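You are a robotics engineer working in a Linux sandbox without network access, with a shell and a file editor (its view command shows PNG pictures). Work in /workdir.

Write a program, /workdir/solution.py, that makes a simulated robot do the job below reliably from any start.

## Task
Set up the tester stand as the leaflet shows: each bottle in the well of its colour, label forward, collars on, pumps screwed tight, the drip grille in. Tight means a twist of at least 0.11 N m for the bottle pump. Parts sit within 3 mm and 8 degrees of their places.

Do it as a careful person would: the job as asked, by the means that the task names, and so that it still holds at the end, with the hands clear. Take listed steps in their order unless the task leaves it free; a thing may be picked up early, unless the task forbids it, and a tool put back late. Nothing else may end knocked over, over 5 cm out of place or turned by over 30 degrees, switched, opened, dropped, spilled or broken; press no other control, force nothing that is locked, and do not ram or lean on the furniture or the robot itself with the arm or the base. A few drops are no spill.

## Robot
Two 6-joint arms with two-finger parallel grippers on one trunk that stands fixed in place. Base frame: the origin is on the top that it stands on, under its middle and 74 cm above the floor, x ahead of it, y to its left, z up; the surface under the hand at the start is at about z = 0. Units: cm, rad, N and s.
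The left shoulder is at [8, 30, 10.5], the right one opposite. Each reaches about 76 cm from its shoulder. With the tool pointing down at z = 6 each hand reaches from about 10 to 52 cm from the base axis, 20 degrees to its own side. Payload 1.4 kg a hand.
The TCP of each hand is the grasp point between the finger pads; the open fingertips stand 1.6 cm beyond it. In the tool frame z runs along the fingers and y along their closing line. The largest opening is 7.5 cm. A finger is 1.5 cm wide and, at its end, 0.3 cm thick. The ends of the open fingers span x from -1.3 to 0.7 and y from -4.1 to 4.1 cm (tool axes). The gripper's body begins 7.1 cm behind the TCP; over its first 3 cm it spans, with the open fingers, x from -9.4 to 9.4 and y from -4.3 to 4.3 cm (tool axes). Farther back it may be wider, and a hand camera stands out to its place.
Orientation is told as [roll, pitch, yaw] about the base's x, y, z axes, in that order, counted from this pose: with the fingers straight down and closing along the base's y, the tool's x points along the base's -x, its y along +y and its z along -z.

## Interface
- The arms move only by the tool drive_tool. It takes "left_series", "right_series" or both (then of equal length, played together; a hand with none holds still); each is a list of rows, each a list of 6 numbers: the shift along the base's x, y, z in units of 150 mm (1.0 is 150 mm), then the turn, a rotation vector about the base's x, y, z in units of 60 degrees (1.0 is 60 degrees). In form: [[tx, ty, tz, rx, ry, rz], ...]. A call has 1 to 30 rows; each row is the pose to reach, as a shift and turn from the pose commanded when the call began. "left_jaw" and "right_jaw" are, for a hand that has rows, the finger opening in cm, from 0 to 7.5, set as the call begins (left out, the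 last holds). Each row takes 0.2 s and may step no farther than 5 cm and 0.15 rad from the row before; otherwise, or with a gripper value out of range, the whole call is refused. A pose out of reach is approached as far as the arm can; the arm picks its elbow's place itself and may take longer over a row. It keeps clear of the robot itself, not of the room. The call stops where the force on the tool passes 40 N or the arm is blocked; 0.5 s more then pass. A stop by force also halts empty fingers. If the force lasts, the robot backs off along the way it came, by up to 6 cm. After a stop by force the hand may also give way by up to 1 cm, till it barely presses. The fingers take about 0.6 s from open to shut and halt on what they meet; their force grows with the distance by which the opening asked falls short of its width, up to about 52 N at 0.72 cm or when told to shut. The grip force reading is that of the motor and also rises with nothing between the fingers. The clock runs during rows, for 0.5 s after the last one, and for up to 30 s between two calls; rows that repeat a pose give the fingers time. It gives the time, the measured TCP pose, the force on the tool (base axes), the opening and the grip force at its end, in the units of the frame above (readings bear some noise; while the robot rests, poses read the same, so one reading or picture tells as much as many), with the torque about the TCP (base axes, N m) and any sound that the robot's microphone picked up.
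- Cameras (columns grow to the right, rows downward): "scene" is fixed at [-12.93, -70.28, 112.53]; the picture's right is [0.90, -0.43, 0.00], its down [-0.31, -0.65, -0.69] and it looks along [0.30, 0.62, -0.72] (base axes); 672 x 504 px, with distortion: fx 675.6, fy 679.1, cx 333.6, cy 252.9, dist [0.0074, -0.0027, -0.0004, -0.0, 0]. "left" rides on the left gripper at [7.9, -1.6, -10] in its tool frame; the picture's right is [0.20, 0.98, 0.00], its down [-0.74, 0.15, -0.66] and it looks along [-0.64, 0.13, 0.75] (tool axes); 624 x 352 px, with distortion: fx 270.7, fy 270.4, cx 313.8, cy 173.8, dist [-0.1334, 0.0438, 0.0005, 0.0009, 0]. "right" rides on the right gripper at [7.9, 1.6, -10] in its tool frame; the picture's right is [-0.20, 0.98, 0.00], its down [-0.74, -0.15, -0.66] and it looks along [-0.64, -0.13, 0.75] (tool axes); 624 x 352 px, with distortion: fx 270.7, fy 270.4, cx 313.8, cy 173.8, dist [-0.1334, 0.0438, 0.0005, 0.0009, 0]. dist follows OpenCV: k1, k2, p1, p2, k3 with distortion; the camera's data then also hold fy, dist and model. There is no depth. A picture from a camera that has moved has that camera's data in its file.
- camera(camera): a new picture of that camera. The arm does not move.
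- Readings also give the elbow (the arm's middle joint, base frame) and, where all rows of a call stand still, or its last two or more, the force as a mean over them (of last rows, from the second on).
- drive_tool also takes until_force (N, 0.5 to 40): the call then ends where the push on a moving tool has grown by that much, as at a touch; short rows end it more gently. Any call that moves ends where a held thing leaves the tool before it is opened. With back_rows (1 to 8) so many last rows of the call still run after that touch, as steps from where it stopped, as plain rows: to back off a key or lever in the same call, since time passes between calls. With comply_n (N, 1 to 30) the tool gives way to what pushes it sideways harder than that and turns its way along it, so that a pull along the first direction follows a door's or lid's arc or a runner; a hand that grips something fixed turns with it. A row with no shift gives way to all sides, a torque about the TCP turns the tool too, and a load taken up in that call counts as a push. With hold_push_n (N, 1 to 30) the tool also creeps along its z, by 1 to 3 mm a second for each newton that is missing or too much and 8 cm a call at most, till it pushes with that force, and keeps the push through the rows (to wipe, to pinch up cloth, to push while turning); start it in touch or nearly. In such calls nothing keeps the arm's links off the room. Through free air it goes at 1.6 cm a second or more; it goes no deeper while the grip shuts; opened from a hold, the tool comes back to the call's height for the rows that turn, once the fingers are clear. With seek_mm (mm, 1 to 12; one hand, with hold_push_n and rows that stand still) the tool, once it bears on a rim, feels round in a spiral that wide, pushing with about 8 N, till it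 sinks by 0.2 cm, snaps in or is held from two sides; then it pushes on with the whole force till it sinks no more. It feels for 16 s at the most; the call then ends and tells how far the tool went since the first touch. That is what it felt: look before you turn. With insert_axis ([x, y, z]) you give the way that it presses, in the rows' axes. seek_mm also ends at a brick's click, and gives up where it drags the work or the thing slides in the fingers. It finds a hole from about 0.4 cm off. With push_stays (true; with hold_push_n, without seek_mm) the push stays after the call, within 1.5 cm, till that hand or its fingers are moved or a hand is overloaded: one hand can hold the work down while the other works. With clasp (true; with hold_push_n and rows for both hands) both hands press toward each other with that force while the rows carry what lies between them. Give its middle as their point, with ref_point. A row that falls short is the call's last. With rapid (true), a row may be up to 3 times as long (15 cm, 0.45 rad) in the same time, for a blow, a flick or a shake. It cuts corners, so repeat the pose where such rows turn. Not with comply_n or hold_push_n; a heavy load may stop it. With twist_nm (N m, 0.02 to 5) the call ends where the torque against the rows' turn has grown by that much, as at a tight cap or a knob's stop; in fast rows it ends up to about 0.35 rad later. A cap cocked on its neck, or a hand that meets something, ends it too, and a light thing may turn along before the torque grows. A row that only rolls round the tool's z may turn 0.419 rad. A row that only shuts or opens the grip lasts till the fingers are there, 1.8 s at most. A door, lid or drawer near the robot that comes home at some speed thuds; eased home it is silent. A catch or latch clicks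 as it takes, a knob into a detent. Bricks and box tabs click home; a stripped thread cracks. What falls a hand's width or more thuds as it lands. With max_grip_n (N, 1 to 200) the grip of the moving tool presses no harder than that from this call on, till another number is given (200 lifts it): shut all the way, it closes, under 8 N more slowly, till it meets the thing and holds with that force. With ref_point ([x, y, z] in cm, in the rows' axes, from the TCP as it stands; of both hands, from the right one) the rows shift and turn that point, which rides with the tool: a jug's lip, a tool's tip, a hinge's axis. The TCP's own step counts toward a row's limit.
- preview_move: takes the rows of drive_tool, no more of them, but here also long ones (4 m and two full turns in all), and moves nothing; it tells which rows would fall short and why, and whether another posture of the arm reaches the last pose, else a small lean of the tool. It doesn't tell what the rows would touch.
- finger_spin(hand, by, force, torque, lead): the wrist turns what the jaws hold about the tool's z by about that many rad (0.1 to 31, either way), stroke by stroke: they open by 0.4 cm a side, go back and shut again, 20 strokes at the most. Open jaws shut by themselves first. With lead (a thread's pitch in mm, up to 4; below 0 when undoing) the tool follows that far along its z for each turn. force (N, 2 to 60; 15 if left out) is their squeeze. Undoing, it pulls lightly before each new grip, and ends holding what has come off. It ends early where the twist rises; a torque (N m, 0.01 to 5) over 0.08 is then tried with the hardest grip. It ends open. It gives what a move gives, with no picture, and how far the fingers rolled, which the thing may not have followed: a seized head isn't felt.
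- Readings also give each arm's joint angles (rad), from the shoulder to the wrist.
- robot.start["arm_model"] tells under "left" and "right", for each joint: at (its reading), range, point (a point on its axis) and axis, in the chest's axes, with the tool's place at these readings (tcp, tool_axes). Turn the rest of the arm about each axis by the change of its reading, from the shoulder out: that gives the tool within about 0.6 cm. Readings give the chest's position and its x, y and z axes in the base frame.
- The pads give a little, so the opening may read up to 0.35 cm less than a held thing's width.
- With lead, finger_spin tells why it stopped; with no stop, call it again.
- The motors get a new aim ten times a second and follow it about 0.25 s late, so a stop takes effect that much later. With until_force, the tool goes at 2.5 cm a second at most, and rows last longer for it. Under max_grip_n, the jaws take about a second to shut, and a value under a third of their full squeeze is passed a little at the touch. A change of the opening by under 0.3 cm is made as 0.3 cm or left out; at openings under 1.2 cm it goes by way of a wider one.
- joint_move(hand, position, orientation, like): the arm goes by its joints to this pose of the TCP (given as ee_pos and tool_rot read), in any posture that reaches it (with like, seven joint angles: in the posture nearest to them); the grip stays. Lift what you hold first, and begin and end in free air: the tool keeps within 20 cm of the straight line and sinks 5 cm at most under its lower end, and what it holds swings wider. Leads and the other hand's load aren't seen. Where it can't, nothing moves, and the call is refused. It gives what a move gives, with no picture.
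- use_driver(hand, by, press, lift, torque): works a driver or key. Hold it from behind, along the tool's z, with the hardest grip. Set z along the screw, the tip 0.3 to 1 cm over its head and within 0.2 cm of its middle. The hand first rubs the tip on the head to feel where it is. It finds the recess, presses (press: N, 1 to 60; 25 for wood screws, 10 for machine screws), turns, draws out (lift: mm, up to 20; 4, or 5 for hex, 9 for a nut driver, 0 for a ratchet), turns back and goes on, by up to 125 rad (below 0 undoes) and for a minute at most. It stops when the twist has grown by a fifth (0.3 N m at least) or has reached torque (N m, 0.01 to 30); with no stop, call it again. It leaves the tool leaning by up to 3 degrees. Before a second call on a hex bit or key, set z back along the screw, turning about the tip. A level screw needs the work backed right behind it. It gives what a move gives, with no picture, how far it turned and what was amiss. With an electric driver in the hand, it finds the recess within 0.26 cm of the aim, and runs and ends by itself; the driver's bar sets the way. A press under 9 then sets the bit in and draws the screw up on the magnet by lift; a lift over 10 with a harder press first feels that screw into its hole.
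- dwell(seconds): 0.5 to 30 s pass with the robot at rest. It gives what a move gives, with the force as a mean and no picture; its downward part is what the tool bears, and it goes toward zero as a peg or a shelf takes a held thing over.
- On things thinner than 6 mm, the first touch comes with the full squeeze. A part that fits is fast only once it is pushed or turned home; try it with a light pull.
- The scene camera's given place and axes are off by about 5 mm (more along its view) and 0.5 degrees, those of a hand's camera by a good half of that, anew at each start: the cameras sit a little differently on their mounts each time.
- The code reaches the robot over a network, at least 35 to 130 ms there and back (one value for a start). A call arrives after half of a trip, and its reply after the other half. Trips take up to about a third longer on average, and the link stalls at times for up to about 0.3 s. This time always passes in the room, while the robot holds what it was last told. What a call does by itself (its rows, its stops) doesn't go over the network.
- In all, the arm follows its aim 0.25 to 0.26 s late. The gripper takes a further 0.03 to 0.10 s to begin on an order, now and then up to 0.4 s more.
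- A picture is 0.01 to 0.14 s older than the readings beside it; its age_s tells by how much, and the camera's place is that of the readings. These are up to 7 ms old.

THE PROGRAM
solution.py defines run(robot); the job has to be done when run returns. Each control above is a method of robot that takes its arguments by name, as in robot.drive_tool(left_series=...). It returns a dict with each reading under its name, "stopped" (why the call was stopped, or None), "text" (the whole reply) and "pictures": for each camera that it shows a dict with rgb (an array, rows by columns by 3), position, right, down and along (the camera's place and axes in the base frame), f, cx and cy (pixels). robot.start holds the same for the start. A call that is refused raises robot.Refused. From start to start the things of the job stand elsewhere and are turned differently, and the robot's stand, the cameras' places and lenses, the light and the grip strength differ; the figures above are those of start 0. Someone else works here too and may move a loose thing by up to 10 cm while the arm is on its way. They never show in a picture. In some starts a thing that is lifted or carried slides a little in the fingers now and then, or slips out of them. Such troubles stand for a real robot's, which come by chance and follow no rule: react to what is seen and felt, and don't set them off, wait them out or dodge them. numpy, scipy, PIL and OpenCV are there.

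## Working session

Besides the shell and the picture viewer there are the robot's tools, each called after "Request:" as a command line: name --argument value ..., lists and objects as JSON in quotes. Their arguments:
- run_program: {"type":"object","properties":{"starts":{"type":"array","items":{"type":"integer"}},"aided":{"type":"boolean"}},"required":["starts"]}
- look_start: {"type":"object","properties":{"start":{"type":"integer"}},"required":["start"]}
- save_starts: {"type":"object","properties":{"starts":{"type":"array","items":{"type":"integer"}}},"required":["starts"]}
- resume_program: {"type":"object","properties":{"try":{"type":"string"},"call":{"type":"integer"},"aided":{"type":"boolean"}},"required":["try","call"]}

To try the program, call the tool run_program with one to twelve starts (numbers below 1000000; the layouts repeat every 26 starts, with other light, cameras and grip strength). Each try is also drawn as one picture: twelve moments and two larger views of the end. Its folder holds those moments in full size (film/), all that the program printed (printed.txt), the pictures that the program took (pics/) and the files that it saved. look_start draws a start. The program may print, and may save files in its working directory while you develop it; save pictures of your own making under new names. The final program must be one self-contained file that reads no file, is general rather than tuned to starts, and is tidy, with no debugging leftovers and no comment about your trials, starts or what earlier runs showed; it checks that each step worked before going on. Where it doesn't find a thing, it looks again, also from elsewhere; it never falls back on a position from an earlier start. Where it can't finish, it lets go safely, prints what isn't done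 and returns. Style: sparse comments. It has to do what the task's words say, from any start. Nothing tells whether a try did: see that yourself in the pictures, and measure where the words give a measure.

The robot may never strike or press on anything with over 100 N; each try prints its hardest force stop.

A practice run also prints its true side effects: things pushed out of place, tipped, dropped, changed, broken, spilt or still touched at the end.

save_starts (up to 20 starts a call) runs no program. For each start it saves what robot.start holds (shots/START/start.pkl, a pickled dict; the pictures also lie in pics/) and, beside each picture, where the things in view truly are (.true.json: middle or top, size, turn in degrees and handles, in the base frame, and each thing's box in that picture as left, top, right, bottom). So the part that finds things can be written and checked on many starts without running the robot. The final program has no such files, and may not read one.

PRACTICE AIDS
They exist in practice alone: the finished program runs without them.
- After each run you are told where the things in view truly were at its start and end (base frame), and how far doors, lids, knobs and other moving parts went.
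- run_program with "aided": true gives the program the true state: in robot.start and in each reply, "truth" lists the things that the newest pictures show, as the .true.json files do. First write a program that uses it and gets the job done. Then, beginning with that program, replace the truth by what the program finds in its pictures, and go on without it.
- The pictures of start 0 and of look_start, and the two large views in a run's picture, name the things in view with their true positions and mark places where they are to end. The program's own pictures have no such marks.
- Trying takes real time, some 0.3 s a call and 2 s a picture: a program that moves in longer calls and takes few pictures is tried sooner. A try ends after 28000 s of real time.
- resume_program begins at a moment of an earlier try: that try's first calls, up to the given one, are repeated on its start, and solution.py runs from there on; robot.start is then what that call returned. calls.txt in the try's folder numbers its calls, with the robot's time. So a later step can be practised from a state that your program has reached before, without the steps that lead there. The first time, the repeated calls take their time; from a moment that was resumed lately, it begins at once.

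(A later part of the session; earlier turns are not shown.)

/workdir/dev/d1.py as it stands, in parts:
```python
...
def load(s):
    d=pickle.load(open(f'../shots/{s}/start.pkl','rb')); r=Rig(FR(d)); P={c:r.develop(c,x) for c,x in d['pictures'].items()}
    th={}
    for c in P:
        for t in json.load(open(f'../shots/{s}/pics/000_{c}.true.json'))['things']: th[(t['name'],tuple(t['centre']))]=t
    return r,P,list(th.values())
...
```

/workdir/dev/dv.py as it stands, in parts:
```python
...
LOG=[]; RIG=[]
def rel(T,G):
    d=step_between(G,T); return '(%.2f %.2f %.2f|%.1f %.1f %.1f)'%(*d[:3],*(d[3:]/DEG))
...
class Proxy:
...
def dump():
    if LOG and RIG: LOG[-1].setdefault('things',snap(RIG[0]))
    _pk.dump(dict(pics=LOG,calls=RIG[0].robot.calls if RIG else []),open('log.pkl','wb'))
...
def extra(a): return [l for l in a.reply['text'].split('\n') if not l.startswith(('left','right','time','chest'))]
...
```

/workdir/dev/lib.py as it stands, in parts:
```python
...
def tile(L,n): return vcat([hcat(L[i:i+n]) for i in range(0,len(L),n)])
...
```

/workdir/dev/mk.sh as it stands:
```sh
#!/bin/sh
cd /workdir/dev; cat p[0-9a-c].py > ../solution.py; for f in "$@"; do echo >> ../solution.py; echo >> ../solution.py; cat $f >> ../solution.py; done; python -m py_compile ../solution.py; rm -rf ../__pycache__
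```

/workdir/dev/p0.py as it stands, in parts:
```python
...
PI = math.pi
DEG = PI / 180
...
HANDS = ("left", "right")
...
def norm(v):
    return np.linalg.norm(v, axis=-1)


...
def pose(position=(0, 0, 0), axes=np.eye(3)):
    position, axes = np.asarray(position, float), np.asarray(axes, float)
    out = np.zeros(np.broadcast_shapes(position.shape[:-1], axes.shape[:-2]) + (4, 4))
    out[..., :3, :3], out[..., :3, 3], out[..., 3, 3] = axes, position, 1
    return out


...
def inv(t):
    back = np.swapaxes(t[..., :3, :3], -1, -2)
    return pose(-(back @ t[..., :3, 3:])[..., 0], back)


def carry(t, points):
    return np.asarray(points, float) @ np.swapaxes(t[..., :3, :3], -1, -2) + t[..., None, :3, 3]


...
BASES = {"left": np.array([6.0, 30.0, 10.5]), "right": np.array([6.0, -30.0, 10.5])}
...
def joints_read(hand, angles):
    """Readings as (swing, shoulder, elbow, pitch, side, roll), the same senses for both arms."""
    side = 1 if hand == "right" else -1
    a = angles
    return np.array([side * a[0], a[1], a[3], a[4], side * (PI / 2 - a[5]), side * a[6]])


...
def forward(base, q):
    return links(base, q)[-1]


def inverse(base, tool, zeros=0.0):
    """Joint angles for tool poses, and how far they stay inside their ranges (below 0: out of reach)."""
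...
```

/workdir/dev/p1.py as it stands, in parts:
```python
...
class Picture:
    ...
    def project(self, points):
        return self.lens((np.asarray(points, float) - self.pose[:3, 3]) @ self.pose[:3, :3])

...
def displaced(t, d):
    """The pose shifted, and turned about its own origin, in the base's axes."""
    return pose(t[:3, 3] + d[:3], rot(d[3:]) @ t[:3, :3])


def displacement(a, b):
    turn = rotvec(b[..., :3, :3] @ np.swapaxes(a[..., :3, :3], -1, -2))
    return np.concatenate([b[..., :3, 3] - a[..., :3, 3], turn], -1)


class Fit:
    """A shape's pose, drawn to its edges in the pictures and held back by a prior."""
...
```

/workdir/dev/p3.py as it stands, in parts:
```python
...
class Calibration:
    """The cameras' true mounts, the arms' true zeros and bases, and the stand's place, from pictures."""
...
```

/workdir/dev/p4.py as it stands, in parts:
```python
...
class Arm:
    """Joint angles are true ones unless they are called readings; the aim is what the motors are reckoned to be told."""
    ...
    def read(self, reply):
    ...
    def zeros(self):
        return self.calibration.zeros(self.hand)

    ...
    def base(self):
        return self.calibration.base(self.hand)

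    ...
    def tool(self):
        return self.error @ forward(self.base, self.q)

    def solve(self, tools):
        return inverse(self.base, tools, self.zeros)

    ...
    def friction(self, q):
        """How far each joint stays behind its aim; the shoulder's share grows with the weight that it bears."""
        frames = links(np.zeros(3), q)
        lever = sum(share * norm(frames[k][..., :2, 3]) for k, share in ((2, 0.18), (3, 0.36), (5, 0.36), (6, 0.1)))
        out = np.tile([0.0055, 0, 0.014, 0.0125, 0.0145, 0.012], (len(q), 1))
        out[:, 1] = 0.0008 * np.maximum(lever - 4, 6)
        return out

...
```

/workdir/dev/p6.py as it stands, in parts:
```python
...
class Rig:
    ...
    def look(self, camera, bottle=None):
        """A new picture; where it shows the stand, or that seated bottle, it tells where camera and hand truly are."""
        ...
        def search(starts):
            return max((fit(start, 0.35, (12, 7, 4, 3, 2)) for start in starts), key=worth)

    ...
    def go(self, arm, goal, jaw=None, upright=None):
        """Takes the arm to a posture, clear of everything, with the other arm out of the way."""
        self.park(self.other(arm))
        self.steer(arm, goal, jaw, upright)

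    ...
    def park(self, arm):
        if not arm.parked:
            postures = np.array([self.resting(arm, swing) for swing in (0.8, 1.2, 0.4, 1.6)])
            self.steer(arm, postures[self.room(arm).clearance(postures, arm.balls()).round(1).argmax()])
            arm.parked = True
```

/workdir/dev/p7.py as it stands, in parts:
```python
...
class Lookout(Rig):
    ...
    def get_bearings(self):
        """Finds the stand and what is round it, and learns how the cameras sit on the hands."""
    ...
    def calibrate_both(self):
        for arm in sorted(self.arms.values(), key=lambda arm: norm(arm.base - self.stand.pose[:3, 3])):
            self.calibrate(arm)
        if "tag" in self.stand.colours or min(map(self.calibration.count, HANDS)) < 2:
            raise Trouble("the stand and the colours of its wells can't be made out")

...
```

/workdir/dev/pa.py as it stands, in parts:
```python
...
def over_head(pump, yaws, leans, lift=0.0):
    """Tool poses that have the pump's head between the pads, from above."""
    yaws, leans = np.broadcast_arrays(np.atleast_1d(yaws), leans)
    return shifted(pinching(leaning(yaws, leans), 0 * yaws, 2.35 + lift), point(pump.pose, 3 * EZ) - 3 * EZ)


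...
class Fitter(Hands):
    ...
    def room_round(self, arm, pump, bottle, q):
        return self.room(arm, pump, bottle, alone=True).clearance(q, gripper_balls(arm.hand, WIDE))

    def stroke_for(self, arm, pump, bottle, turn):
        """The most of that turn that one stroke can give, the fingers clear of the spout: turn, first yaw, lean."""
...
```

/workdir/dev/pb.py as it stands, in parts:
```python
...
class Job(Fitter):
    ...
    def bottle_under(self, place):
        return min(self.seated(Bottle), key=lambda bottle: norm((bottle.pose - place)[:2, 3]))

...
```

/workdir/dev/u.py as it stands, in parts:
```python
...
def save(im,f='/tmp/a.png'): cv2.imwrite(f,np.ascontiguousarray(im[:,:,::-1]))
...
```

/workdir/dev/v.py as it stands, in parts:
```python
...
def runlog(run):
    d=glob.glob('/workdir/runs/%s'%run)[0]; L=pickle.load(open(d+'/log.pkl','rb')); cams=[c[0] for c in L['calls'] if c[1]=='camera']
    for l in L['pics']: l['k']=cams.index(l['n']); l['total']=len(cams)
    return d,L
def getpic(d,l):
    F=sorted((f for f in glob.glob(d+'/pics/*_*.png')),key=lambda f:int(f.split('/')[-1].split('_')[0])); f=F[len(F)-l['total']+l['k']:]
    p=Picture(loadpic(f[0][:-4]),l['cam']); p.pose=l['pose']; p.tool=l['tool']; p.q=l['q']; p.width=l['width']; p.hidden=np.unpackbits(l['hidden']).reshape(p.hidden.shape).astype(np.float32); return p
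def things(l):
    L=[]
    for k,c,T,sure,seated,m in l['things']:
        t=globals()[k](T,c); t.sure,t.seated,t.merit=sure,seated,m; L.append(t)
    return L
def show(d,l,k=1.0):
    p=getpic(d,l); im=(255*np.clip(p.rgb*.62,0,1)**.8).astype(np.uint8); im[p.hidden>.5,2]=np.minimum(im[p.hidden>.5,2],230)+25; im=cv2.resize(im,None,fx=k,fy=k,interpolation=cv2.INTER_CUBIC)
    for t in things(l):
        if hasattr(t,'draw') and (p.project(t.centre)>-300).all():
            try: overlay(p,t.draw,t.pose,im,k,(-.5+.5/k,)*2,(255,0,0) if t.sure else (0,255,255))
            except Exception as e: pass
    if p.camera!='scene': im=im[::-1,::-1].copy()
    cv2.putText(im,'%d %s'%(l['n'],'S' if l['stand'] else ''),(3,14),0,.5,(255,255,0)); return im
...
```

View /tmp/a.png

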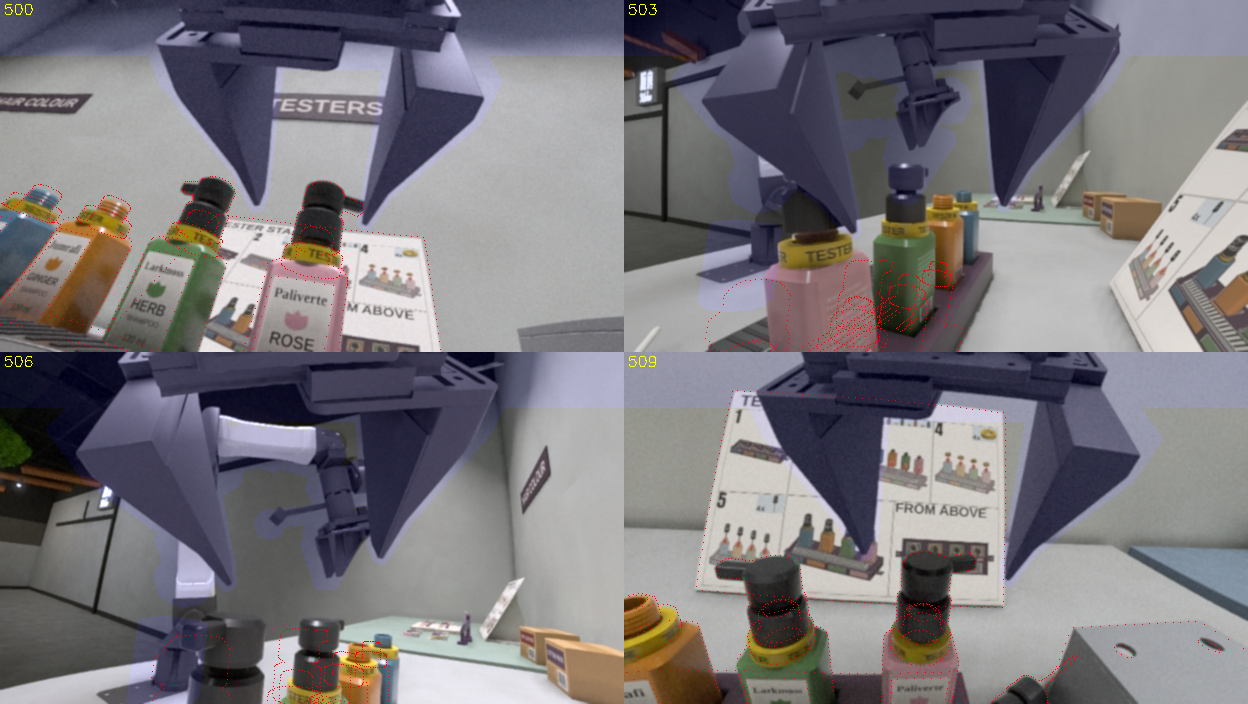

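```bash
cd /workdir/dev; cat > /tmp/g8.py <<'E'
from v import *
d,L=runlog('038_start25')
for l in L['pics']:
    if l['n'] in (503,506):
        cal=Calibration(); cal.x=l['x']
        c=[c for c in L['calls'] if c[0]==l['n']-1][0]
        print(l['n'],'q',l['q'],'joints',joints_read('right',c[3]['right_joint angles']),'aim',[c[4]['right'] for c in L['calls'] if c[0]==l['n']])
        print(' zeros',cal.zeros('right'),'base',cal.base('right'))
        print(' read',forward(BASES['right'],l['q'])[:3,3],c[3]['right_ee_pos'],'model',forward(cal.base('right'),l['q']+cal.zeros('right'))[:3,3],'tool',l['tool'][:3,3],l['tool'][:3,2])
        print(' cam',l['pose'][:3,3]); print(c[3]['text'])
        print([ (str(t),t.pose[:3,3].round(1)) for t in things(l) if isinstance(t,(Pump,Stand))])
E
PYTHONPATH=.:$PYTHONPATH python /tmp/g8.py
```

```text
503 q [ 0.765  0.834  0.435  1.144  0.76  -1.136] joints [ 0.766  0.834  0.436  1.143  0.759 -1.134] aim [array([ 0.773,  0.861,  0.431,  1.182,  0.773, -1.144])]
 zeros [-0.003  0.02   0.028  0.114  0.03  -0.099] base [  9.303 -30.174  10.901]
 read [40.86 15.36 23.44] [40.86, 15.36, 23.44] model [42.745 14.042 20.79 ] tool [42.745 14.042 20.79 ] [-0.218  0.774 -0.594]
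 cam [47.666  2.584 20.607]
time: 794.6
left_ee_pos: [23.66, 47.58, 21.02]
left_tool_rot: [-0.038, -0.284, 0.792]
left_contact_force: [-1.4, -1.1, -1.9]
left_ft_torque: [0.04, -0.02, 0.0]
left_gripper_width: 5.4
left_grip_force: 0.0
left_joint angles: [-0.808, -0.126, 0.0, 1.588, 1.395, 1.529, -0.016]
left_elbow: [5.09, 29.1, 36.7]
right_ee_pos: [40.86, 15.36, 23.44]
right_tool_rot: [-0.621, -0.843, 2.489]
right_contact_force: [-0.9, -5.5, -0.2]
right_ft_torque: [0.2, 0.12, 0.1]
right_gripper_width: 7.29
right_grip_force: 0.1
right_joint angles: [0.766, 0.834, 0.0, 0.436, 1.143, 0.812, -1.134]
right_elbow: [21.51, -15.1, 28.3]
right joints allow a turn about the tool's z of: [0.0, -0.873]
chest position: [0.0, -0.01, 10.49]
chest axes: [[1.0, 0.0, 0.0001], [0.0, 1.0, 0.0], [-0.0001, 0.0, 1.0]]
[('stand', array([33.7, 23.1,  0. ])), ('pump', array([38.7,  0. ,  1.6])), ('pump', array([36.6, 19. , 10.8])), ('pump', array([24.9,  6. ,  1.4])), ('pump', array([36.5, 10.9, 11. ]))]
506 q [ 0.728  0.79   0.61   1.167  1.012 -1.286] joints [ 0.728  0.789  0.614  1.164  1.011 -1.285] aim [array([ 0.722,  0.824,  0.623,  1.204,  1.024, -1.3  ])]
 zeros [-0.003  0.02   0.028  0.114  0.03  -0.099] base [  9.303 -30.174  10.901]
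 read [38.14 14.51 21.86] [38.14, 14.51, 21.86] model [40.007 13.267 19.824] tool [40.007 13.267 19.824] [-0.421  0.78  -0.463]
 cam [46.528  2.87  17.609]
time: 798.7
left_ee_pos: [23.67, 47.56, 21.02]
left_tool_rot: [-0.037, -0.284, 0.792]
left_contact_force: [0.7, -0.1, 0.8]
left_ft_torque: [0.03, 0.04, 0.01]
left_gripper_width: 5.4
left_grip_force: 0.1
left_joint angles: [-0.808, -0.126, 0.0, 1.588, 1.395, 1.529, -0.016]
left_elbow: [5.11, 29.01, 36.7]
right_ee_pos: [38.14, 14.51, 21.86]
right_tool_rot: [-0.626, -0.989, 2.684]
right_contact_force: [-1.6, 1.3, -1.4]
right_ft_torque: [0.32, -0.41, -0.05]
right_gripper_width: 7.34
right_grip_force: 0.0
right_joint angles: [0.728, 0.789, 0.0, 0.614, 1.164, 0.56, -1.285]
right_elbow: [21.51, -16.18, 29.12]
right joints allow a turn about the tool's z of: [0.175, -0.698]
chest position: [0.0, -0.01, 10.49]
chest axes: [[1.0, 0.0, 0.0], [0.0, 1.0, 0.0], [0.0, 0.0, 1.0]]
stops so far: 1
[('stand', array([33.7, 23.1,  0. ])), ('pump', array([38.7,  0. ,  1.6])), ('pump', array([36.6, 19. , 10.8])), ('pump', array([24.9,  6. ,  1.4])), ('pump', array([36.5, 10.9, 11. ]))]
```

```bash
cd /workdir/dev; ls ../runs/038_start25/pics | sed -n '1,3p'; cat > /tmp/g8.py <<'E'
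from v import *
from scipy.optimize import least_squares
d,L=runlog('038_start25')
for l in L['pics']:
    if l['n'] in (503,506):
        p=getpic(d,l); T=things(l)
        print([(t['name'],t.get('box')) for t in l['truth']][:12])
        parts=[t for t in T if t.seated and isinstance(t,(Bottle,Collar,Pump))]
        best=[]
        P0=p.pose.copy(); rnd=np.random.default_rng(0)
        obs=[(t,min(l['truth'],key=lambda u:norm(np.array(u['centre'])-t.centre)+99*('collar' not in u['name']))) for t in parts if isinstance(t,Collar)]
        obs=[(t,u) for t,u in obs if norm(np.array(u['centre'])-t.centre)<1]
        def res(x):
            p.pose=displaced(P0,x); r=[]
            for t,u in obs:
                uv=p.project(carry(t.pose,t.skin)); r+=list(np.r_[uv.min(0),uv.max(0)]-u['box'])
            return np.r_[r,x*(.1,.1,.1,3,3,3)]
        s=least_squares(res,np.zeros(6)); print(l['n'],s.x.round(2),s.fun.round(0))
        cal=Calibration(); cal.x=l['x']; tool=displaced(P0,s.x)@inv(P0)@l['tool']
        print('tool',tool[:3,3],'q true-ish',inverse(cal.base('right'),tool)[0]-cal.zeros('right'),'read',l['q'])
for c in L['calls']:
    if 499<c[0]<508: print(c[0],c[4]['right'],c[3].get('time'))
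E
PYTHONPATH=.:$PYTHONPATH python /tmp/g8.py
```

```text
000_left.json
000_left.png
000_right.json
[('blue tester bottle', None), ('tester collar', None), ('orange tester bottle', None), ('tester collar', None), ('green tester bottle', None), ('tester collar', None), ('pink tester bottle', None), ('tester collar', None), ('drip grille', None), ('bottle pump', None), ('bottle pump', None), ('bottle pump', None)]Traceback (most recent call last):
  File "/tmp/g8.py", line 18, in <module>
    s=least_squares(res,np.zeros(6)); print(l['n'],s.x.round(2),s.fun.round(0))
    return func(*args, **kwargs)
    vector_fun = VectorFunction(
        fun_wrapped,
    ...<6 lines>...
        workers=workers
    )
    self._update_fun()
    ~~~~~~~~~~~~~~~~^^
    self.f = self.fun_wrapped(xp_copy(self.x))
             ~~~~~~~~~~~~~~~~^^^^^^^^^^^^^^^^^
    return np.atleast_1d(self.fun(x))
                         ~~~~~~~~^^^
    return self.f(x, *self.args, **self.kwargs)
           ~~~~~~^^^^^^^^^^^^^^^^^^^^^^^^^^^^^^
  File "/tmp/g8.py", line 16, in res
    uv=p.project(carry(t.pose,t.skin)); r+=list(np.r_[uv.min(0),uv.max(0)]-u['box'])
                                                                           ~^^^^^^^
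KeyError: 'box'
```

```bash
cd /workdir/dev; python - <<'E'
import pickle
L=pickle.load(open('../runs/038_start25/log.pkl','rb'))
for l in L['pics']:
    if l['n']==503: print(l['truth'][1])
for c in L['calls']:
    if 499<c[0]<508: print(c[0],c[4]['right'].round(3),c[3].get('time'))
E
cat > /tmp/g8.py <<'E'
from v import *
from scipy.optimize import least_squares
d,L=runlog('038_start25')
l=[l for l in L['pics'] if l['n']==503][0]
p=getpic(d,l); P0=p.pose.copy(); S=things(l)[0].pose
X=np.array([(36.5,10.8,10.3),(36.5,18.9,10.3),(36.5,27.1,10.3),(36.5,35.3,10.3),(36.5,18.9,15.0)]); U=np.array([(194,250),(281,226),(319,214),(338,203),(283,167)]); U=np.array([623,351])-U
def res(x):
    p.pose=displaced(P0,x); return np.r_[(p.project(X)-U).ravel(),x*(.1,.1,.1,3,3,3)]
s=least_squares(res,np.zeros(6)); print(s.x.round(2),s.fun.round(0))
cal=Calibration(); cal.x=l['x']; tool=displaced(P0,s.x)@inv(P0)@l['tool']
print('tool',tool[:3,3],tool[:3,2],'q true-ish',inverse(cal.base('right'),tool)[0]-cal.zeros('right'),'read',l['q'])
import json
F=sorted(glob.glob(d+'/pics/*_*.png'),key=lambda f:int(f.split('/')[-1].split('_')[0])); f=F[len(F)-l['total']+l['k']]; print(f,open(f[:-4]+'.json').read())
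E
PYTHONPATH=.:$PYTHONPATH python /tmp/g8.py
```

```text
{'name': 'tester collar', 'centre': [36.5, 27.1, 10.3], 'size': [3.6, 3.4, 1.0], 'yaw': 30.0, 'tilt': 0, 'foot_top_z': [9.8, 10.8]}
500 [-0.803 -0.149  1.578  1.26  -0.056  0.09 ] None
501 [-0.803 -0.149  1.578  1.26  -0.056  0.09 ] 789.2
502 [-0.803 -0.149  1.578  1.26  -0.056  0.09 ] 794.6
503 [ 0.773  0.861  0.431  1.182  0.773 -1.144] None
504 [ 0.773  0.861  0.431  1.182  0.773 -1.144] 795.9
505 [ 0.745  0.872  0.539  1.079  0.779 -1.159] 798.7
506 [ 0.722  0.824  0.623  1.204  1.024 -1.3  ] None
507 [ 0.722  0.824  0.623  1.204  1.024 -1.3  ] 804.8
[-1.09 -1.57 -5.4  -0.12 -0.    0.02] [-2. -1.  4.  0.  1.  1. -3. -2. -0.  2. -0. -0. -1. -0. -0.  0.]
tool [41.439 12.315 13.986] [-0.231  0.691 -0.685] q true-ish [ 0.782  0.693  0.901  0.946  0.683 -1.198] read [ 0.765  0.834  0.435  1.144  0.76  -1.136]
/workdir/runs/038_start25/pics/548_right.png {"position": [44.87, 3.14, 22.49], "right": [-0.9275, -0.2919, -0.2335], "down": [-0.1824, -0.1921, 0.9643], "along": [-0.3263, 0.937, 0.1248], "f": 270.7, "cx": 313.8, "cy": 173.8, "fy": 270.4, "dist": [-0.1334, 0.0438, 0.0005, 0.0009, 0], "model": "radial", "age_s": 0.041}
```

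```bash
cd /workdir/dev; cat > /tmp/g8.py <<'E'
from v import *
d,L=runlog('038_start25')
l=[l for l in L['pics'] if l['n']==500][0]
st=pickle.load(open('../shots/25/start.pkl','rb'))
class R: start=st; Refused=Exception
j=Job(R); T=things(l); j.stand,j.fixtures,j.things=T[0],T[1:5],T[5:]; j.calibration.x=l['x']
pump=[t for t in j.things if isinstance(t,Pump) and abs(t.pose[1,3]-10.9)<1][0]; b=j.bottle_under(pump.pose)
for arm in j.arms.values():
    turn,yaw,lean=j.stroke_for(arm,pump,b,-PI); print(arm.hand,turn,yaw,lean)
    tools=over_head(pump, yaw, lean + np.arange(5) * 0.12, 2.6); q,m=arm.solve(tools)
    print(tools[:,:3,3],q-arm.zeros,m,j.room_round(arm,pump,b,q))
    print(forward(BASES[arm.hand],q-arm.zeros)[:,:3,3])
E
PYTHONPATH=.:$PYTHONPATH python /tmp/g8.py
```

```text
left -1.570796326794896 -0.29344790989059716 0.5235987755982988
[[36.056 11.005 17.936]
 [35.947 11.038 17.89 ]
 [35.847 11.068 17.821]
 [35.757 11.095 17.729]
 [35.679 11.119 17.616]] [[-0.588  0.035  1.609  1.002  0.109 -0.253]
 [-0.609 -0.072  1.76   0.844  0.152 -0.251]
 [-0.632 -0.173  1.907  0.683  0.197 -0.244]
 [-0.656 -0.266  2.05   0.517  0.244 -0.231]
 [-0.681 -0.349  2.189  0.343  0.291 -0.21 ]] [0.389 0.434 0.478 0.521 0.563] [3.327 3.355 3.331 3.303 3.219]
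[[35.933 10.908 17.88 ]
 [35.84  10.933 17.806]
 [35.761 10.952 17.711]
 [35.699 10.964 17.598]
 [35.653 10.969 17.472]]
right -2.268928027592627 2.119244793965009 0.6981317007977318
[[36.89  10.288 17.861]
 [36.942 10.203 17.782]
 [36.988 10.127 17.68 ]
 [37.028 10.062 17.558]
 [37.061 10.008 17.417]] [[ 0.831  0.943  0.212  1.596  0.636 -1.113]
 [ 0.791  0.795  0.538  1.398  0.758 -1.128]
 [ 0.754  0.707  0.751  1.254  0.881 -1.138]
 [ 0.719  0.653  0.905  1.132  1.004 -1.14 ]
 [ 0.688  0.615  1.039  1.007  1.126 -1.127]] [-0.061  0.074  0.138  0.184  0.224] [4.    4.    4.    4.    3.788]
[[34.986 11.723 19.263]
 [35.33  11.838 19.499]
 [35.363 11.657 19.384]
 [35.348 11.475 19.221]
 [35.291 11.305 19.034]]
```

```bash
cd /workdir/dev; cat > /tmp/g8.py <<'E'
from v import *
for d in sorted(glob.glob('/workdir/runs/03[78]_*')):
    L=pickle.load(open(d+'/log.pkl','rb')); cal=Calibration(); cal.x=L['pics'][-1]['x']
    for h in HANDS:
        Q=np.array([joints_read(h,c[3][h+'_joint angles']) for c in L['calls'] if c[1]=='drive_tool']); z=cal.zeros(h)
        A=np.array([c[4][h] for c in L['calls'] if c[1]=='camera'])
        print(d[-13:],h,'zeros',z.round(2),'max read',Q.max(0).round(2)[3:],'true',(Q+z).max(0).round(2)[3:],'min true',(Q+z).min(0).round(2)[2:])
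E
PYTHONPATH=.:$PYTHONPATH python /tmp/g8.py
```

```text
037_start2001 left zeros [ 0.   -0.    0.   -0.    0.04 -0.01] max read [1.43 0.57 1.76] true [1.42 0.6  1.75] min true [ 0.64 -0.07 -0.47 -1.9 ]
037_start2001 right zeros [ 0.   -0.01  0.01  0.17  0.03 -0.11] max read [1.39 0.89 1.94] true [1.56 0.92 1.83] min true [ 0.88 -0.58 -1.23 -1.93]
037_start2012 left zeros [ 0.    0.02 -0.02  0.06 -0.01  0.02] max read [1.52 0.94 1.94] true [1.58 0.93 1.96] min true [ 0.84 -0.74 -0.77 -1.96]
037_start2012 right zeros [-0.    0.01 -0.01  0.    0.01 -0.04] max read [1.47 0.99 1.92] true [1.47 1.   1.88] min true [ 1.27 -0.69 -1.03 -1.75]
037_start2014 left zeros [ 0.01  0.03 -0.01 -0.05 -0.03 -0.03] max read [1.42 0.9  1.89] true [1.38 0.87 1.86] min true [ 0.69 -0.58 -0.76 -1.9 ]
037_start2014 right zeros [ 0.    0.   -0.02  0.02 -0.03 -0.09] max read [1.53 0.83 2.01] true [1.55 0.8  1.92] min true [ 0.79 -0.6  -1.16 -1.72]
037_start2015 left zeros [ 0.    0.01 -0.01 -0.01 -0.02 -0.02] max read [1.47 0.84 1.89] true [1.46 0.82 1.87] min true [ 0.5  -0.02 -0.61 -1.85]
037_start2015 right zeros [ 0.   -0.01  0.    0.04 -0.02 -0.03] max read [1.52 1.03 1.94] true [1.56 1.02 1.91] min true [ 0.5  -1.28 -1.23 -1.92]
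037_start2019 left zeros [-0.01  0.    0.01  0.02  0.01 -0.11] max read [1.38 0.76 1.98] true [1.4  0.77 1.87] min true [ 0.94 -0.5  -0.5  -1.83]
037_start2019 right zeros [-0.01 -0.   -0.01  0.02 -0.01 -0.07] max read [1.52 1.21 2.01] true [1.54 1.2  1.94] min true [ 0.94 -0.59 -1.28 -1.92]
037_start2021 left zeros [-0.01  0.02 -0.01 -0.06  0.04  0.04] max read [1.46 0.85 1.85] true [1.39 0.89 1.9 ] min true [ 0.89 -0.57 -0.63 -1.75]
037_start2021 right zeros [ 0.01  0.01 -0.02  0.07 -0.01  0.02] max read [1.51 1.04 1.99] true [1.58 1.03 2.  ] min true [ 0.69 -0.73 -1.06 -1.66]
037_start2025 left zeros [ 0.    0.01 -0.    0.01 -0.03 -0.03] max read [1.51 1.17 1.88] true [1.53 1.14 1.85] min true [ 0.4  -1.4  -1.45 -1.92]
037_start2025 right zeros [ 0.01  0.01 -0.01  0.06 -0.03 -0.  ] max read [1.52 1.04 1.94] true [1.58 1.01 1.94] min true [ 0.49 -0.72 -0.97 -1.53]
037_start2027 left zeros [-0.01 -0.   -0.01  0.    0.04 -0.01] max read [1.53 1.17 1.86] true [1.53 1.21 1.85] min true [ 0.8  -0.59 -1.43 -1.9 ]
037_start2027 right zeros [-0.    0.01  0.02  0.14  0.03 -0.09] max read [1.47 0.89 1.93] true [1.61 0.92 1.84] min true [ 0.36 -1.1  -1.19 -2.01]
038_start2001 left zeros [-0.    0.    0.   -0.01  0.04 -0.01] max read [1.52 1.08 1.82] true [1.52 1.11 1.81] min true [ 1.02 -0.46 -1.09 -1.91]
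038_start2001 right zeros [-0.    0.01  0.01  0.15  0.04 -0.11] max read [1.39 0.93 1.93] true [1.54 0.96 1.82] min true [ 1.17  0.32 -1.01 -1.93]
038_start2012 left zeros [ 0.    0.02 -0.02  0.05 -0.01  0.02] max read [1.52 1.16 1.94] true [1.57 1.14 1.96] min true [ 0.82 -0.72 -1.34 -1.87]
038_start2012 right zeros [ 0.    0.02  0.01 -0.01  0.01 -0.03] max read [1.43 0.99 1.86] true [1.41 1.   1.83] min true [ 1.04 -1.04 -1.37 -1.75]
038_start2027 left zeros [-0.   -0.    0.   -0.01  0.04 -0.01] max read [1.53 1.08 1.94] true [1.52 1.11 1.93] min true [ 0.96 -0.31 -1.07 -1.86]
038_start2027 right zeros [-0.    0.01  0.    0.15  0.03 -0.11] max read [1.41 1.3  1.74] true [1.56 1.33 1.63] min true [ 0.69  0.39 -1.01 -1.9 ]
s/038_start25 left zeros [-0.   -0.   -0.    0.    0.04 -0.01] max read [1.52 1.17 1.9 ] true [1.53 1.2  1.89] min true [ 0.85 -1.28 -1.33 -1.87]
s/038_start25 right zeros [-0.01  0.01  0.01  0.14  0.03 -0.1 ] max read [1.46 1.01 1.57] true [1.6  1.04 1.47] min true [ 0.44  0.34 -0.74 -1.75]
```

```bash
cd /workdir/dev; cat > /tmp/g8.py <<'E'
from v import *
n=0
for d in sorted(glob.glob('/workdir/runs/03[0-8]_*')):
    try: L=pickle.load(open(d+'/log.pkl','rb'))
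    except Exception: continue
    C=L['calls']
    for a,b in zip(C,C[1:]):
        if a[1]=='drive_tool' and b[4] and a[4] and not a[3]['stopped'] and 'out of reach' not in a[3]['text']:
            for h in HANDS:
                if np.abs(a[4][h]-b[4][h]).max()>0.15:
                    n+=1
                    q=joints_read(h,a[3][h+'_joint angles']); ex=np.abs(b[4][h]-q)-Arm.friction(None,q[None])[0]
                    if ex.max()>0.011 and ex[[0,2,3,4,5]].max()>0.011: print(d[-13:],a[0],h,q.round(2),(b[4][h]-q).round(3),a[3][h+'_contact_force'],list(a[2]))
print(n)
E
PYTHONPATH=.:$PYTHONPATH python /tmp/g8.py > /tmp/o.txt; wc -l /tmp/o.txt; grep -v twist /tmp/o.txt | tail -40
```

```text
1128 /tmp/o.txt
037_start2027 878 right [ 1.36  0.68  1.2  -0.27 -0.97  0.19] [-0.007  0.038 -0.03   0.002 -0.016  0.022] [-1.2, -3.9, -1.3] []
037_start2027 961 left [-0.23 -0.46  1.98  1.36  0.16  0.  ] [-0.018  0.001 -0.008  0.01   0.013  0.006] [-0.1, -0.1, -1.4] ['left_jaw']
037_start2027 998 left [-0.2  -0.02  1.65  0.96  0.28 -0.1 ] [-0.021 -0.039  0.053 -0.014  0.057  0.002] [-0.5, -0.6, -0.7] ['left_jaw']
037_start2027 1009 left [-0.6   0.15  1.31  0.8   0.   -0.23] [ 0.005 -0.004  0.03  -0.037 -0.028 -0.019] [0.5, 0.5, 1.1] []
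037_start2027 1253 right [ 0.54  0.36  1.18  1.04 -0.05  1.14] [-0.003 -0.053  0.031  0.026  0.004 -0.036] [2.8, -0.1, 2.5] []
037_start2027 1289 left [ 0.3   0.49  1.39  0.6  -0.94 -1.52] [ 0.012 -0.032  0.035  0.031  0.02   0.016] [3.0, -0.2, -0.3] ['left_jaw']
037_start2027 1389 right [ 0.58  0.01  1.53  1.1   0.1  -0.84] [-0.005  0.006 -0.001 -0.023 -0.01  -0.031] [-1.1, -1.1, -0.4] ['right_jaw']
037_start2027 1400 right [ 0.43  0.16  1.47  1.12 -0.2  -0.89] [-0.003 -0.017 -0.001  0.018  0.017  0.024] [1.9, 0.3, 1.1] []
038_start2001 345 left [-0.66  0.1   1.53  1.28  0.15  1.01] [ 0.003 -0.002  0.005 -0.027  0.019  0.026] [-1.9, 0.8, -1.4] ['left_jaw']
038_start2001 650 left [ 0.31  0.24  1.57  0.79 -0.26 -1.06] [ 0.004 -0.032  0.025 -0.017  0.008 -0.019] [2.3, 1.3, 0.0] []
038_start2012 596 left [ 0.79 -0.21  1.74  1.21  0.12 -0.07] [ 0.01  -0.006 -0.03   0.026  0.004  0.017] [0.8, 0.9, 1.1] []
038_start2012 800 left [-1.05 -0.36  1.99  1.32  0.2   0.62] [-0.017 -0.001  0.02  -0.014  0.027  0.006] [1.0, -1.1, 1.0] ['left_jaw']
038_start2012 820 left [-0.89 -0.56  2.03  1.19  0.14  0.9 ] [-0.014 -0.008  0.029 -0.028  0.033  0.011] [0.4, -0.6, 1.3] ['left_jaw']
038_start2012 829 left [-1.5  -0.92  2.49  0.72  0.61  0.63] [ 0.021 -0.01  -0.009 -0.033 -0.     0.007] [-0.1, 0.0, -1.0] []
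038_start2027 60 left [ 0.36 -0.06  1.83  0.78  0.15  0.76] [ 0.015 -0.019 -0.008  0.019 -0.035 -0.008] [-0.2, 0.2, -0.7] ['left_jaw']
038_start2027 198 left [ 0.53 -0.12  1.84  1.26 -0.01  0.37] [-0.015 -0.019  0.     0.001  0.006  0.026] [-0.3, 0.0, -1.1] []
038_start2027 442 right [ 0.68  0.74  0.68  1.12  1.19 -1.2 ] [ 0.002  0.031 -0.019  0.033 -0.002 -0.013] [-5.3, -0.3, -3.8] []
038_start2027 467 right [ 0.44 -0.33  1.94  1.41  0.94  0.32] [ 0.137  0.156 -0.259 -0.122 -0.164 -0.082] [1.1, 0.6, 1.1] []
038_start2027 470 right [ 0.49 -0.27  2.35  1.3   0.34  1.66] [ 0.008  0.047 -0.033  0.025 -0.023  0.012] [-1.0, -0.7, -0.4] []
038_start2027 493 left [-0.36  0.35  1.52  0.73 -0.06 -1.63] [-0.005 -0.018 -0.009 -0.008  0.014 -0.034] [3.1, -1.3, -0.3] []
038_start2027 613 left [ 0.28  0.08  1.79  0.33 -0.55  0.13] [ 0.003  0.014 -0.021 -0.024 -0.026 -0.029] [-1.9, -0.6, -0.2] ['left_jaw']
s/038_start25 165 left [ 0.45 -0.21  1.87  1.15 -0.1   0.25] [-0.018 -0.018 -0.01   0.001  0.004  0.007] [0.4, 0.7, -3.0] []
s/038_start25 395 left [-1.2  -0.13  1.78  0.86  0.58  0.8 ] [ 0.008 -0.026  0.03  -0.024  0.011 -0.015] [-0.1, -2.2, 1.4] []
s/038_start25 502 right [ 0.77  0.83  0.44  1.14  0.76 -1.13] [ 0.007  0.027 -0.005  0.039  0.015 -0.01 ] [-0.9, -5.5, -0.2] ['right_jaw']
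s/038_start25 505 right [ 0.73  0.79  0.61  1.16  1.01 -1.28] [-0.006  0.035  0.009  0.04   0.013 -0.015] [-1.6, 1.3, -1.4] ['right_jaw']
s/038_start25 507 right [-1.04 -0.14  1.59  1.29  0.16  0.02] [ 0.018 -0.015  0.015  0.009 -0.034  0.021] [0.9, -0.8, 1.3] []
s/038_start25 575 right [ 0.58  0.28  1.17  1.21 -0.19 -0.39] [ 0.026  0.035 -0.036 -0.003 -0.058  0.002] [-2.4, -0.9, -1.4] ['right_jaw']
s/038_start25 632 right [ 0.81 -0.4   2.49  1.13  0.26  1.13] [-0.011  0.024 -0.031 -0.099 -0.075 -0.034] [-12.1, 3.2, -0.9] []
s/038_start25 760 right [ 1.66 -0.1   2.24  1.19  0.12 -0.52] [ 0.003  0.03   0.075 -0.094 -0.01  -0.013] [1.7, 10.1, 21.3] []
s/038_start25 886 right [ 1.13 -0.28  2.38  1.23  0.53 -1.31] [ 0.021  0.014  0.076 -0.106  0.057  0.   ] [13.0, 2.8, 22.5] []
s/038_start25 894 right [ 1.35 -0.45  1.99  1.22  0.28 -0.29] [ 0.029  0.015  0.007  0.01  -0.029  0.006] [0.4, 0.6, 1.2] ['right_jaw']
s/038_start25 898 right [ 0.65 -0.29  1.98  1.25  0.03 -0.74] [ 0.002  0.017 -0.045  0.009 -0.023  0.029] [-1.4, 0.4, -1.8] []
s/038_start25 903 right [ 0.7  -0.29  1.99  1.27  0.08 -0.81] [ 0.029 -0.02   0.022  0.005 -0.009  0.002] [1.5, 1.0, 1.1] ['right_jaw']
s/038_start25 907 right [ 0.79 -0.48  2.06  1.06 -0.47 -0.85] [-0.    -0.001 -0.036  0.035  0.016  0.02 ] [-0.4, -0.3, -0.3] []
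s/038_start25 919 right [ 0.83 -0.5   2.08  1.05 -0.49 -0.83] [-0.041  0.027 -0.055  0.042  0.035 -0.002] [-1.2, -0.5, -2.2] []
s/038_start25 962 right [ 0.3  -0.47  1.86  1.23  0.2  -0.14] [ 0.018  0.005  0.014  0.019 -0.001 -0.014] [-0.2, 0.0, 1.6] ['right_jaw']
s/038_start25 973 right [-0.12 -0.56  1.93  1.32 -0.34 -0.9 ] [ 0.136 -0.037  0.078 -0.088 -0.122  0.093] [0.5, 0.8, -0.2] []
s/038_start25 1029 right [ 0.84 -0.22  1.68  1.12  0.   -0.68] [-0.024 -0.033  0.028 -0.029  0.034 -0.047] [0.8, 0.9, 0.7] ['right_jaw']
s/038_start25 1036 right [ 0.45 -0.42  1.73  1.15  0.07 -0.72] [ 0.035 -0.001 -0.011 -0.031 -0.046  0.05 ] [-1.0, 0.1, -1.3] []
8731
```

```bash
cd /workdir/dev; cat > /tmp/g8.py <<'E'
from v import *
from scipy.optimize import least_squares
d,L=runlog('038_start25')
l=[l for l in L['pics'] if l['n']==503][0]
cal=Calibration(); cal.x=l['x']; M=inv(l['tool'])@l['pose']
p=getpic(d,l); S=things(l)[0]
X=np.array([(36.5,10.8,10.3),(36.5,18.9,10.3),(36.5,27.1,10.3),(36.5,35.3,10.3),(36.5,18.9,15.0),(6,30,0)]); U=np.array([(194,250),(281,226),(319,214),(338,203),(283,167),(135,262)]); U=np.array([623,351])-U
P0=p.pose.copy()
def res(x):
    p.pose=displaced(P0,x); return np.r_[(p.project(X)-U).ravel(),x*(.1,.1,.1,3,3,3)]
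s=least_squares(res,np.zeros(6)); print(s.x.round(2),s.fun.round(0)); T=displaced(P0,s.x)@inv(M)
print(T[:3,3],T[:3,2],inverse(cal.base('right'),T)[0]-cal.zeros('right'))
ims=[]
for P in (displaced(P0,s.x),forward(cal.base('right'),np.array([0.791,0.795,0.538,1.398,0.758,-1.128])+cal.zeros('right'))@M):
    l['pose']=P; ims.append(show(d,l,1.0))
save(tile(ims,2))
E
PYTHONPATH=.:$PYTHONPATH python /tmp/g8.py
```

```text
[-2.57 -0.87 -7.01 -0.09  0.09 -0.03] [-2. -2.  2. -0.  2. -1.  0. -5.  1.  7. -2.  1. -0. -0. -1. -0.  0. -0.]
[40.503 13.299 13.134] [-0.25   0.724 -0.643] [ 0.792  0.674  0.991  0.83   0.728 -1.07 ]
```

View /tmp/a.png

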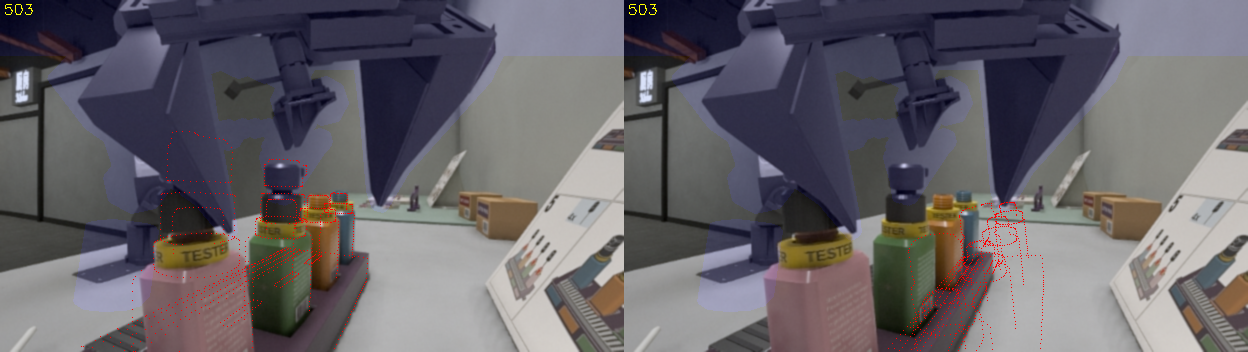

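```bash
cd /workdir/dev; cat > g5.py <<'E'
def run(robot):
    p=Proxy(robot); job=Job(p); RIG.append(job); job.get_bearings(); job.calibrate_both(); job.search(Bottle)
    arm=job.arms['right']; print(arm.zeros,arm.base)
    for q in ([0.791,0.70,0.538,1.398,0.758,-1.128],[0.791,0.795,0.538,1.398,0.758,-1.128],[0.754,0.707,0.751,1.254,0.881,-1.138],[0.72,0.653,0.905,1.132,1.0,-1.14],[0.791,0.795,0.538,1.2,0.758,-1.128],[0.791,0.795,0.538,1.398,0.3,-1.128],[0.791,0.795,0.538,1.398,0.758,0]):
        try:
            job.park(arm); job.go(arm,np.array(q)+arm.zeros,7.3)
        except Trouble as e: print(e)
        r=arm.reading.copy(); f=arm.reply['right_contact_force']; job.look('right'); print(p.n,q,r,f,LOG[-1]['stand'],rel(arm.tool,forward(arm.base,arm.q)),extra(arm))
    dump()
E
./mk.sh dv.py g5.py
```

```text
(no output)
```

Request:
run_program --starts '[25]' --aided true

```text
start 25: the program ran to its end; ended at 172 s after 61 calls; force stops 0; side effects: none; picture: runs/040_start25/film.png
truly, at the start (base frame, cm): blue tester bottle middle [38.1, 55.3, 5.7], turned -176.0 degrees; tester collar middle [21.1, 26.1, 0.5], turned 59.0 degrees; orange tester bottle middle [54.9, 50.4, 5.7], turned 167.0 degrees; tester collar middle [47.3, 36.2, 0.5], turned 162.0 degrees; green tester bottle middle [37.2, 62.3, 5.7], turned 148.0 degrees; tester collar middle [18.5, -5.0, 0.5], turned -103.0 degrees; pink tester bottle middle [48.1, 18.1, 5.7], turned 157.0 degrees; tester collar middle [20.8, 16.6, 0.5], turned -60.0 degrees; drip grille middle [11.6, 54.5, 0.7], turned 66.0 degrees; bottle pump middle [38.7, -1.4, 2.2], turned 31.0 degrees; bottle pump middle [21.9, 14.7, 1.5], turned 18.0 degrees; bottle pump middle [24.3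, 7.8, 1.5], turned 38.0 degrees; bottle pump middle [27.1, -22.6, 1.5], turned -147.0 degrees; leaflet middle [63.9, 17.8, 13.3], turned -93.0 degrees
truly, at the end (base frame, cm): blue tester bottle middle [38.1, 55.3, 5.7], turned -176.0 degrees; tester collar middle [21.1, 26.1, 0.5], turned 59.0 degrees; orange tester bottle middle [54.9, 50.4, 5.7], turned 167.0 degrees; tester collar middle [47.3, 36.2, 0.5], turned 162.0 degrees; green tester bottle middle [37.2, 62.3, 5.7], turned 148.0 degrees; tester collar middle [18.5, -5.0, 0.5], turned -103.0 degrees; pink tester bottle middle [48.1, 18.1, 5.7], turned 157.0 degrees; tester collar middle [20.8, 16.6, 0.5], turned -60.0 degrees; drip grille middle [11.6, 54.5, 0.7], turned 66.0 degrees; bottle pump middle [38.7, -1.4, 2.2], turned 31.0 degrees; bottle pump middle [21.9, 14.7, 1.5], turned 18.0 degrees; bottle pump middle [24.3, 7.8, 1.5], turned 38.0 degrees; bottle pump middle [27.1, -22.6, 1.5], turned -147.0 degrees; leaflet middle [63.9, 17.8, 13.3], turned -93.0 degrees
#29   doubt collar [21. 17. -0.]
#29   doubt pump [23. 13.  1.]
#29   doubt pump [26.  6.  2.]
#31   doubt pump [22.  9. -2.]
[-0.021  0.001  0.031  0.13   0.054 -0.121] [  9.675 -29.89   10.366]
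43 [0.791, 0.7, 0.538, 1.398, 0.758, -1.128] [ 0.799  0.754  0.475  1.162  0.757 -1.134] [-2.8, -0.9, -1.9] False (0.00 0.00 -0.00|0.0 0.0 -0.0) []
46 [0.791, 0.795, 0.538, 1.398, 0.758, -1.128] [ 0.784  0.786  0.595  1.187  0.796 -1.154] [-4.6, -1.1, -3.3] True (0.26 -0.07 -0.02|0.1 0.5 0.2) []
49 [0.754, 0.707, 0.751, 1.254, 0.881, -1.138] [ 0.742  0.709  0.759  1.225  0.909 -1.159] [-4.3, -2.2, -1.8] True (0.14 0.46 0.10|-0.5 0.2 0.2) []
52 [0.72, 0.653, 0.905, 1.132, 1.0, -1.14] [ 0.707  0.671  0.885  1.147  1.027 -1.173] [-2.9, -1.6, -1.1] True (0.03 0.25 0.03|-0.2 -0.0 0.1) []
55 [0.791, 0.795, 0.538, 1.2, 0.758, -1.128] [ 0.797  0.815  0.518  1.143  0.755 -1.132] [-3.8, -2.2, -1.6] False (-0.00 0.00 0.00|-0.0 0.0 0.0) []
58 [0.791, 0.795, 0.538, 1.398, 0.3, -1.128] [ 0.777  0.816  0.526  1.217  0.341 -1.149] [-3.5, -2.6, -3.7] False (-0.00 0.00 -0.00|0.0 0.0 -0.0) []
61 [0.791, 0.795, 0.538, 1.398, 0.758, 0] [0.776 0.731 0.686 1.232 0.781 0.016] [-3.2, -2.0, -2.3] True (-0.00 -0.28 0.01|0.4 -0.0 0.2) []
```

```bash
cd /workdir/dev; python v.py '040_start25' 0.8 43 46 55 58 61 49; cat > /tmp/g8.py <<'E'
from v import *
d,L=runlog('040_start25'); rnd=np.random.default_rng(0)
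for l in L['pics']:
    if l['n'] in (43,46,49,52,55,58,61):
        cal=Calibration(); cal.x=l['x']; M=inv(l['tool'])@l['pose']; p=getpic(d,l); S=things(l)[0]
        best=None
        for k in range(60 if not l['stand'] else 1):
            st=displaced(S.pose,rnd.normal(0,1,6)*(1.5,1.5,1,.03,.03,.03)*(k>0)+np.array([0,0,rnd.uniform(-2,9),0,0,0])*(k>0))
            f=Fit(S.draw,st,[p],(2,2,2,.08,.08,.08),(26,16,10,6,4,3,2))
            if best is None or f.support>best.support: best=f
        T=S.pose@inv(best.pose)@l['tool']
        print(l['n'],'q %.2f sup %.0f'%(best.quality,best.support),'read',l['q'].round(2),forward(BASES['right'],l['q'])[:3,3].round(1),'model',l['tool'][:3,3].round(1),'true',T[:3,3].round(1),'q(BASES)',inverse(BASES['right'],T)[0].round(2),'dr',(displacement(l['tool'],T)[3:]/DEG).round(1))
E
PYTHONPATH=.:$PYTHONPATH python /tmp/g8.py
```

```text
43 q 0.85 sup 89 read [ 0.8   0.75  0.47  1.16  0.76 -1.13] [38.2 15.3 26.1] model [40.7 13.6 23.9] true [39.3 12.6 20. ] q(BASES) [ 0.74  0.96  0.24  1.51  0.8  -1.34] dr [-5.5  2.6  0.6]
46 q 0.74 sup 94 read [ 0.78  0.79  0.6   1.19  0.8  -1.15] [37.9 14.5 20.3] model [39.9 12.5 18.1] true [39.   9.7 19.7] q(BASES) [ 0.71  0.94  0.24  1.61  0.78 -1.42] dr [-1.6 -5.2  1.4]
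49 q 0.83 sup 100 read [ 0.74  0.71  0.76  1.23  0.91 -1.16] [36.  11.9 19.5] model [37.1  9.8 17.7] true [37.1  8.6 18.8] q(BASES) [ 0.68  0.98  0.24  1.73  0.92 -1.39] dr [-0.7 -2.1  0.3]
52 q 0.84 sup 87 read [ 0.71  0.67  0.89  1.15  1.03 -1.17] [35.8 11.4 19.2] model [37.   9.6 17.6] true [37.   7.8 18.6] q(BASES) [ 0.63  0.86  0.54  1.6   1.04 -1.43] dr [-0.4 -2.   0. ]
55 q 0.73 sup 116 read [ 0.8   0.81  0.52  1.14  0.75 -1.13] [39.  15.9 21.6] model [40.4 14.  19.2] true [39.2  9.4 17.8] q(BASES) [ 0.71  0.73  0.72  1.31  0.75 -1.38] dr [-3.5 -2.   0. ]
58 q 0.63 sup 124 read [ 0.78  0.82  0.53  1.22  0.34 -1.15] [44.4 10.3 18.6] model [45.6  8.2 16.2] true [45.1  0.5 19.7] q(BASES) [ 0.64  0.53  0.93  1.21  0.32 -1.42] dr [-1.  -8.9 -0.3]
61 q 0.92 sup 199 read [0.78 0.72 0.69 1.23 0.78 0.01] [32. 12. 21.] model [33.6  9.6 19.2] true [33.4  9.6 19.1] q(BASES) [ 0.72  0.99  0.24  1.63  0.81 -0.16] dr [ 0.1 -0.5  0. ]
```

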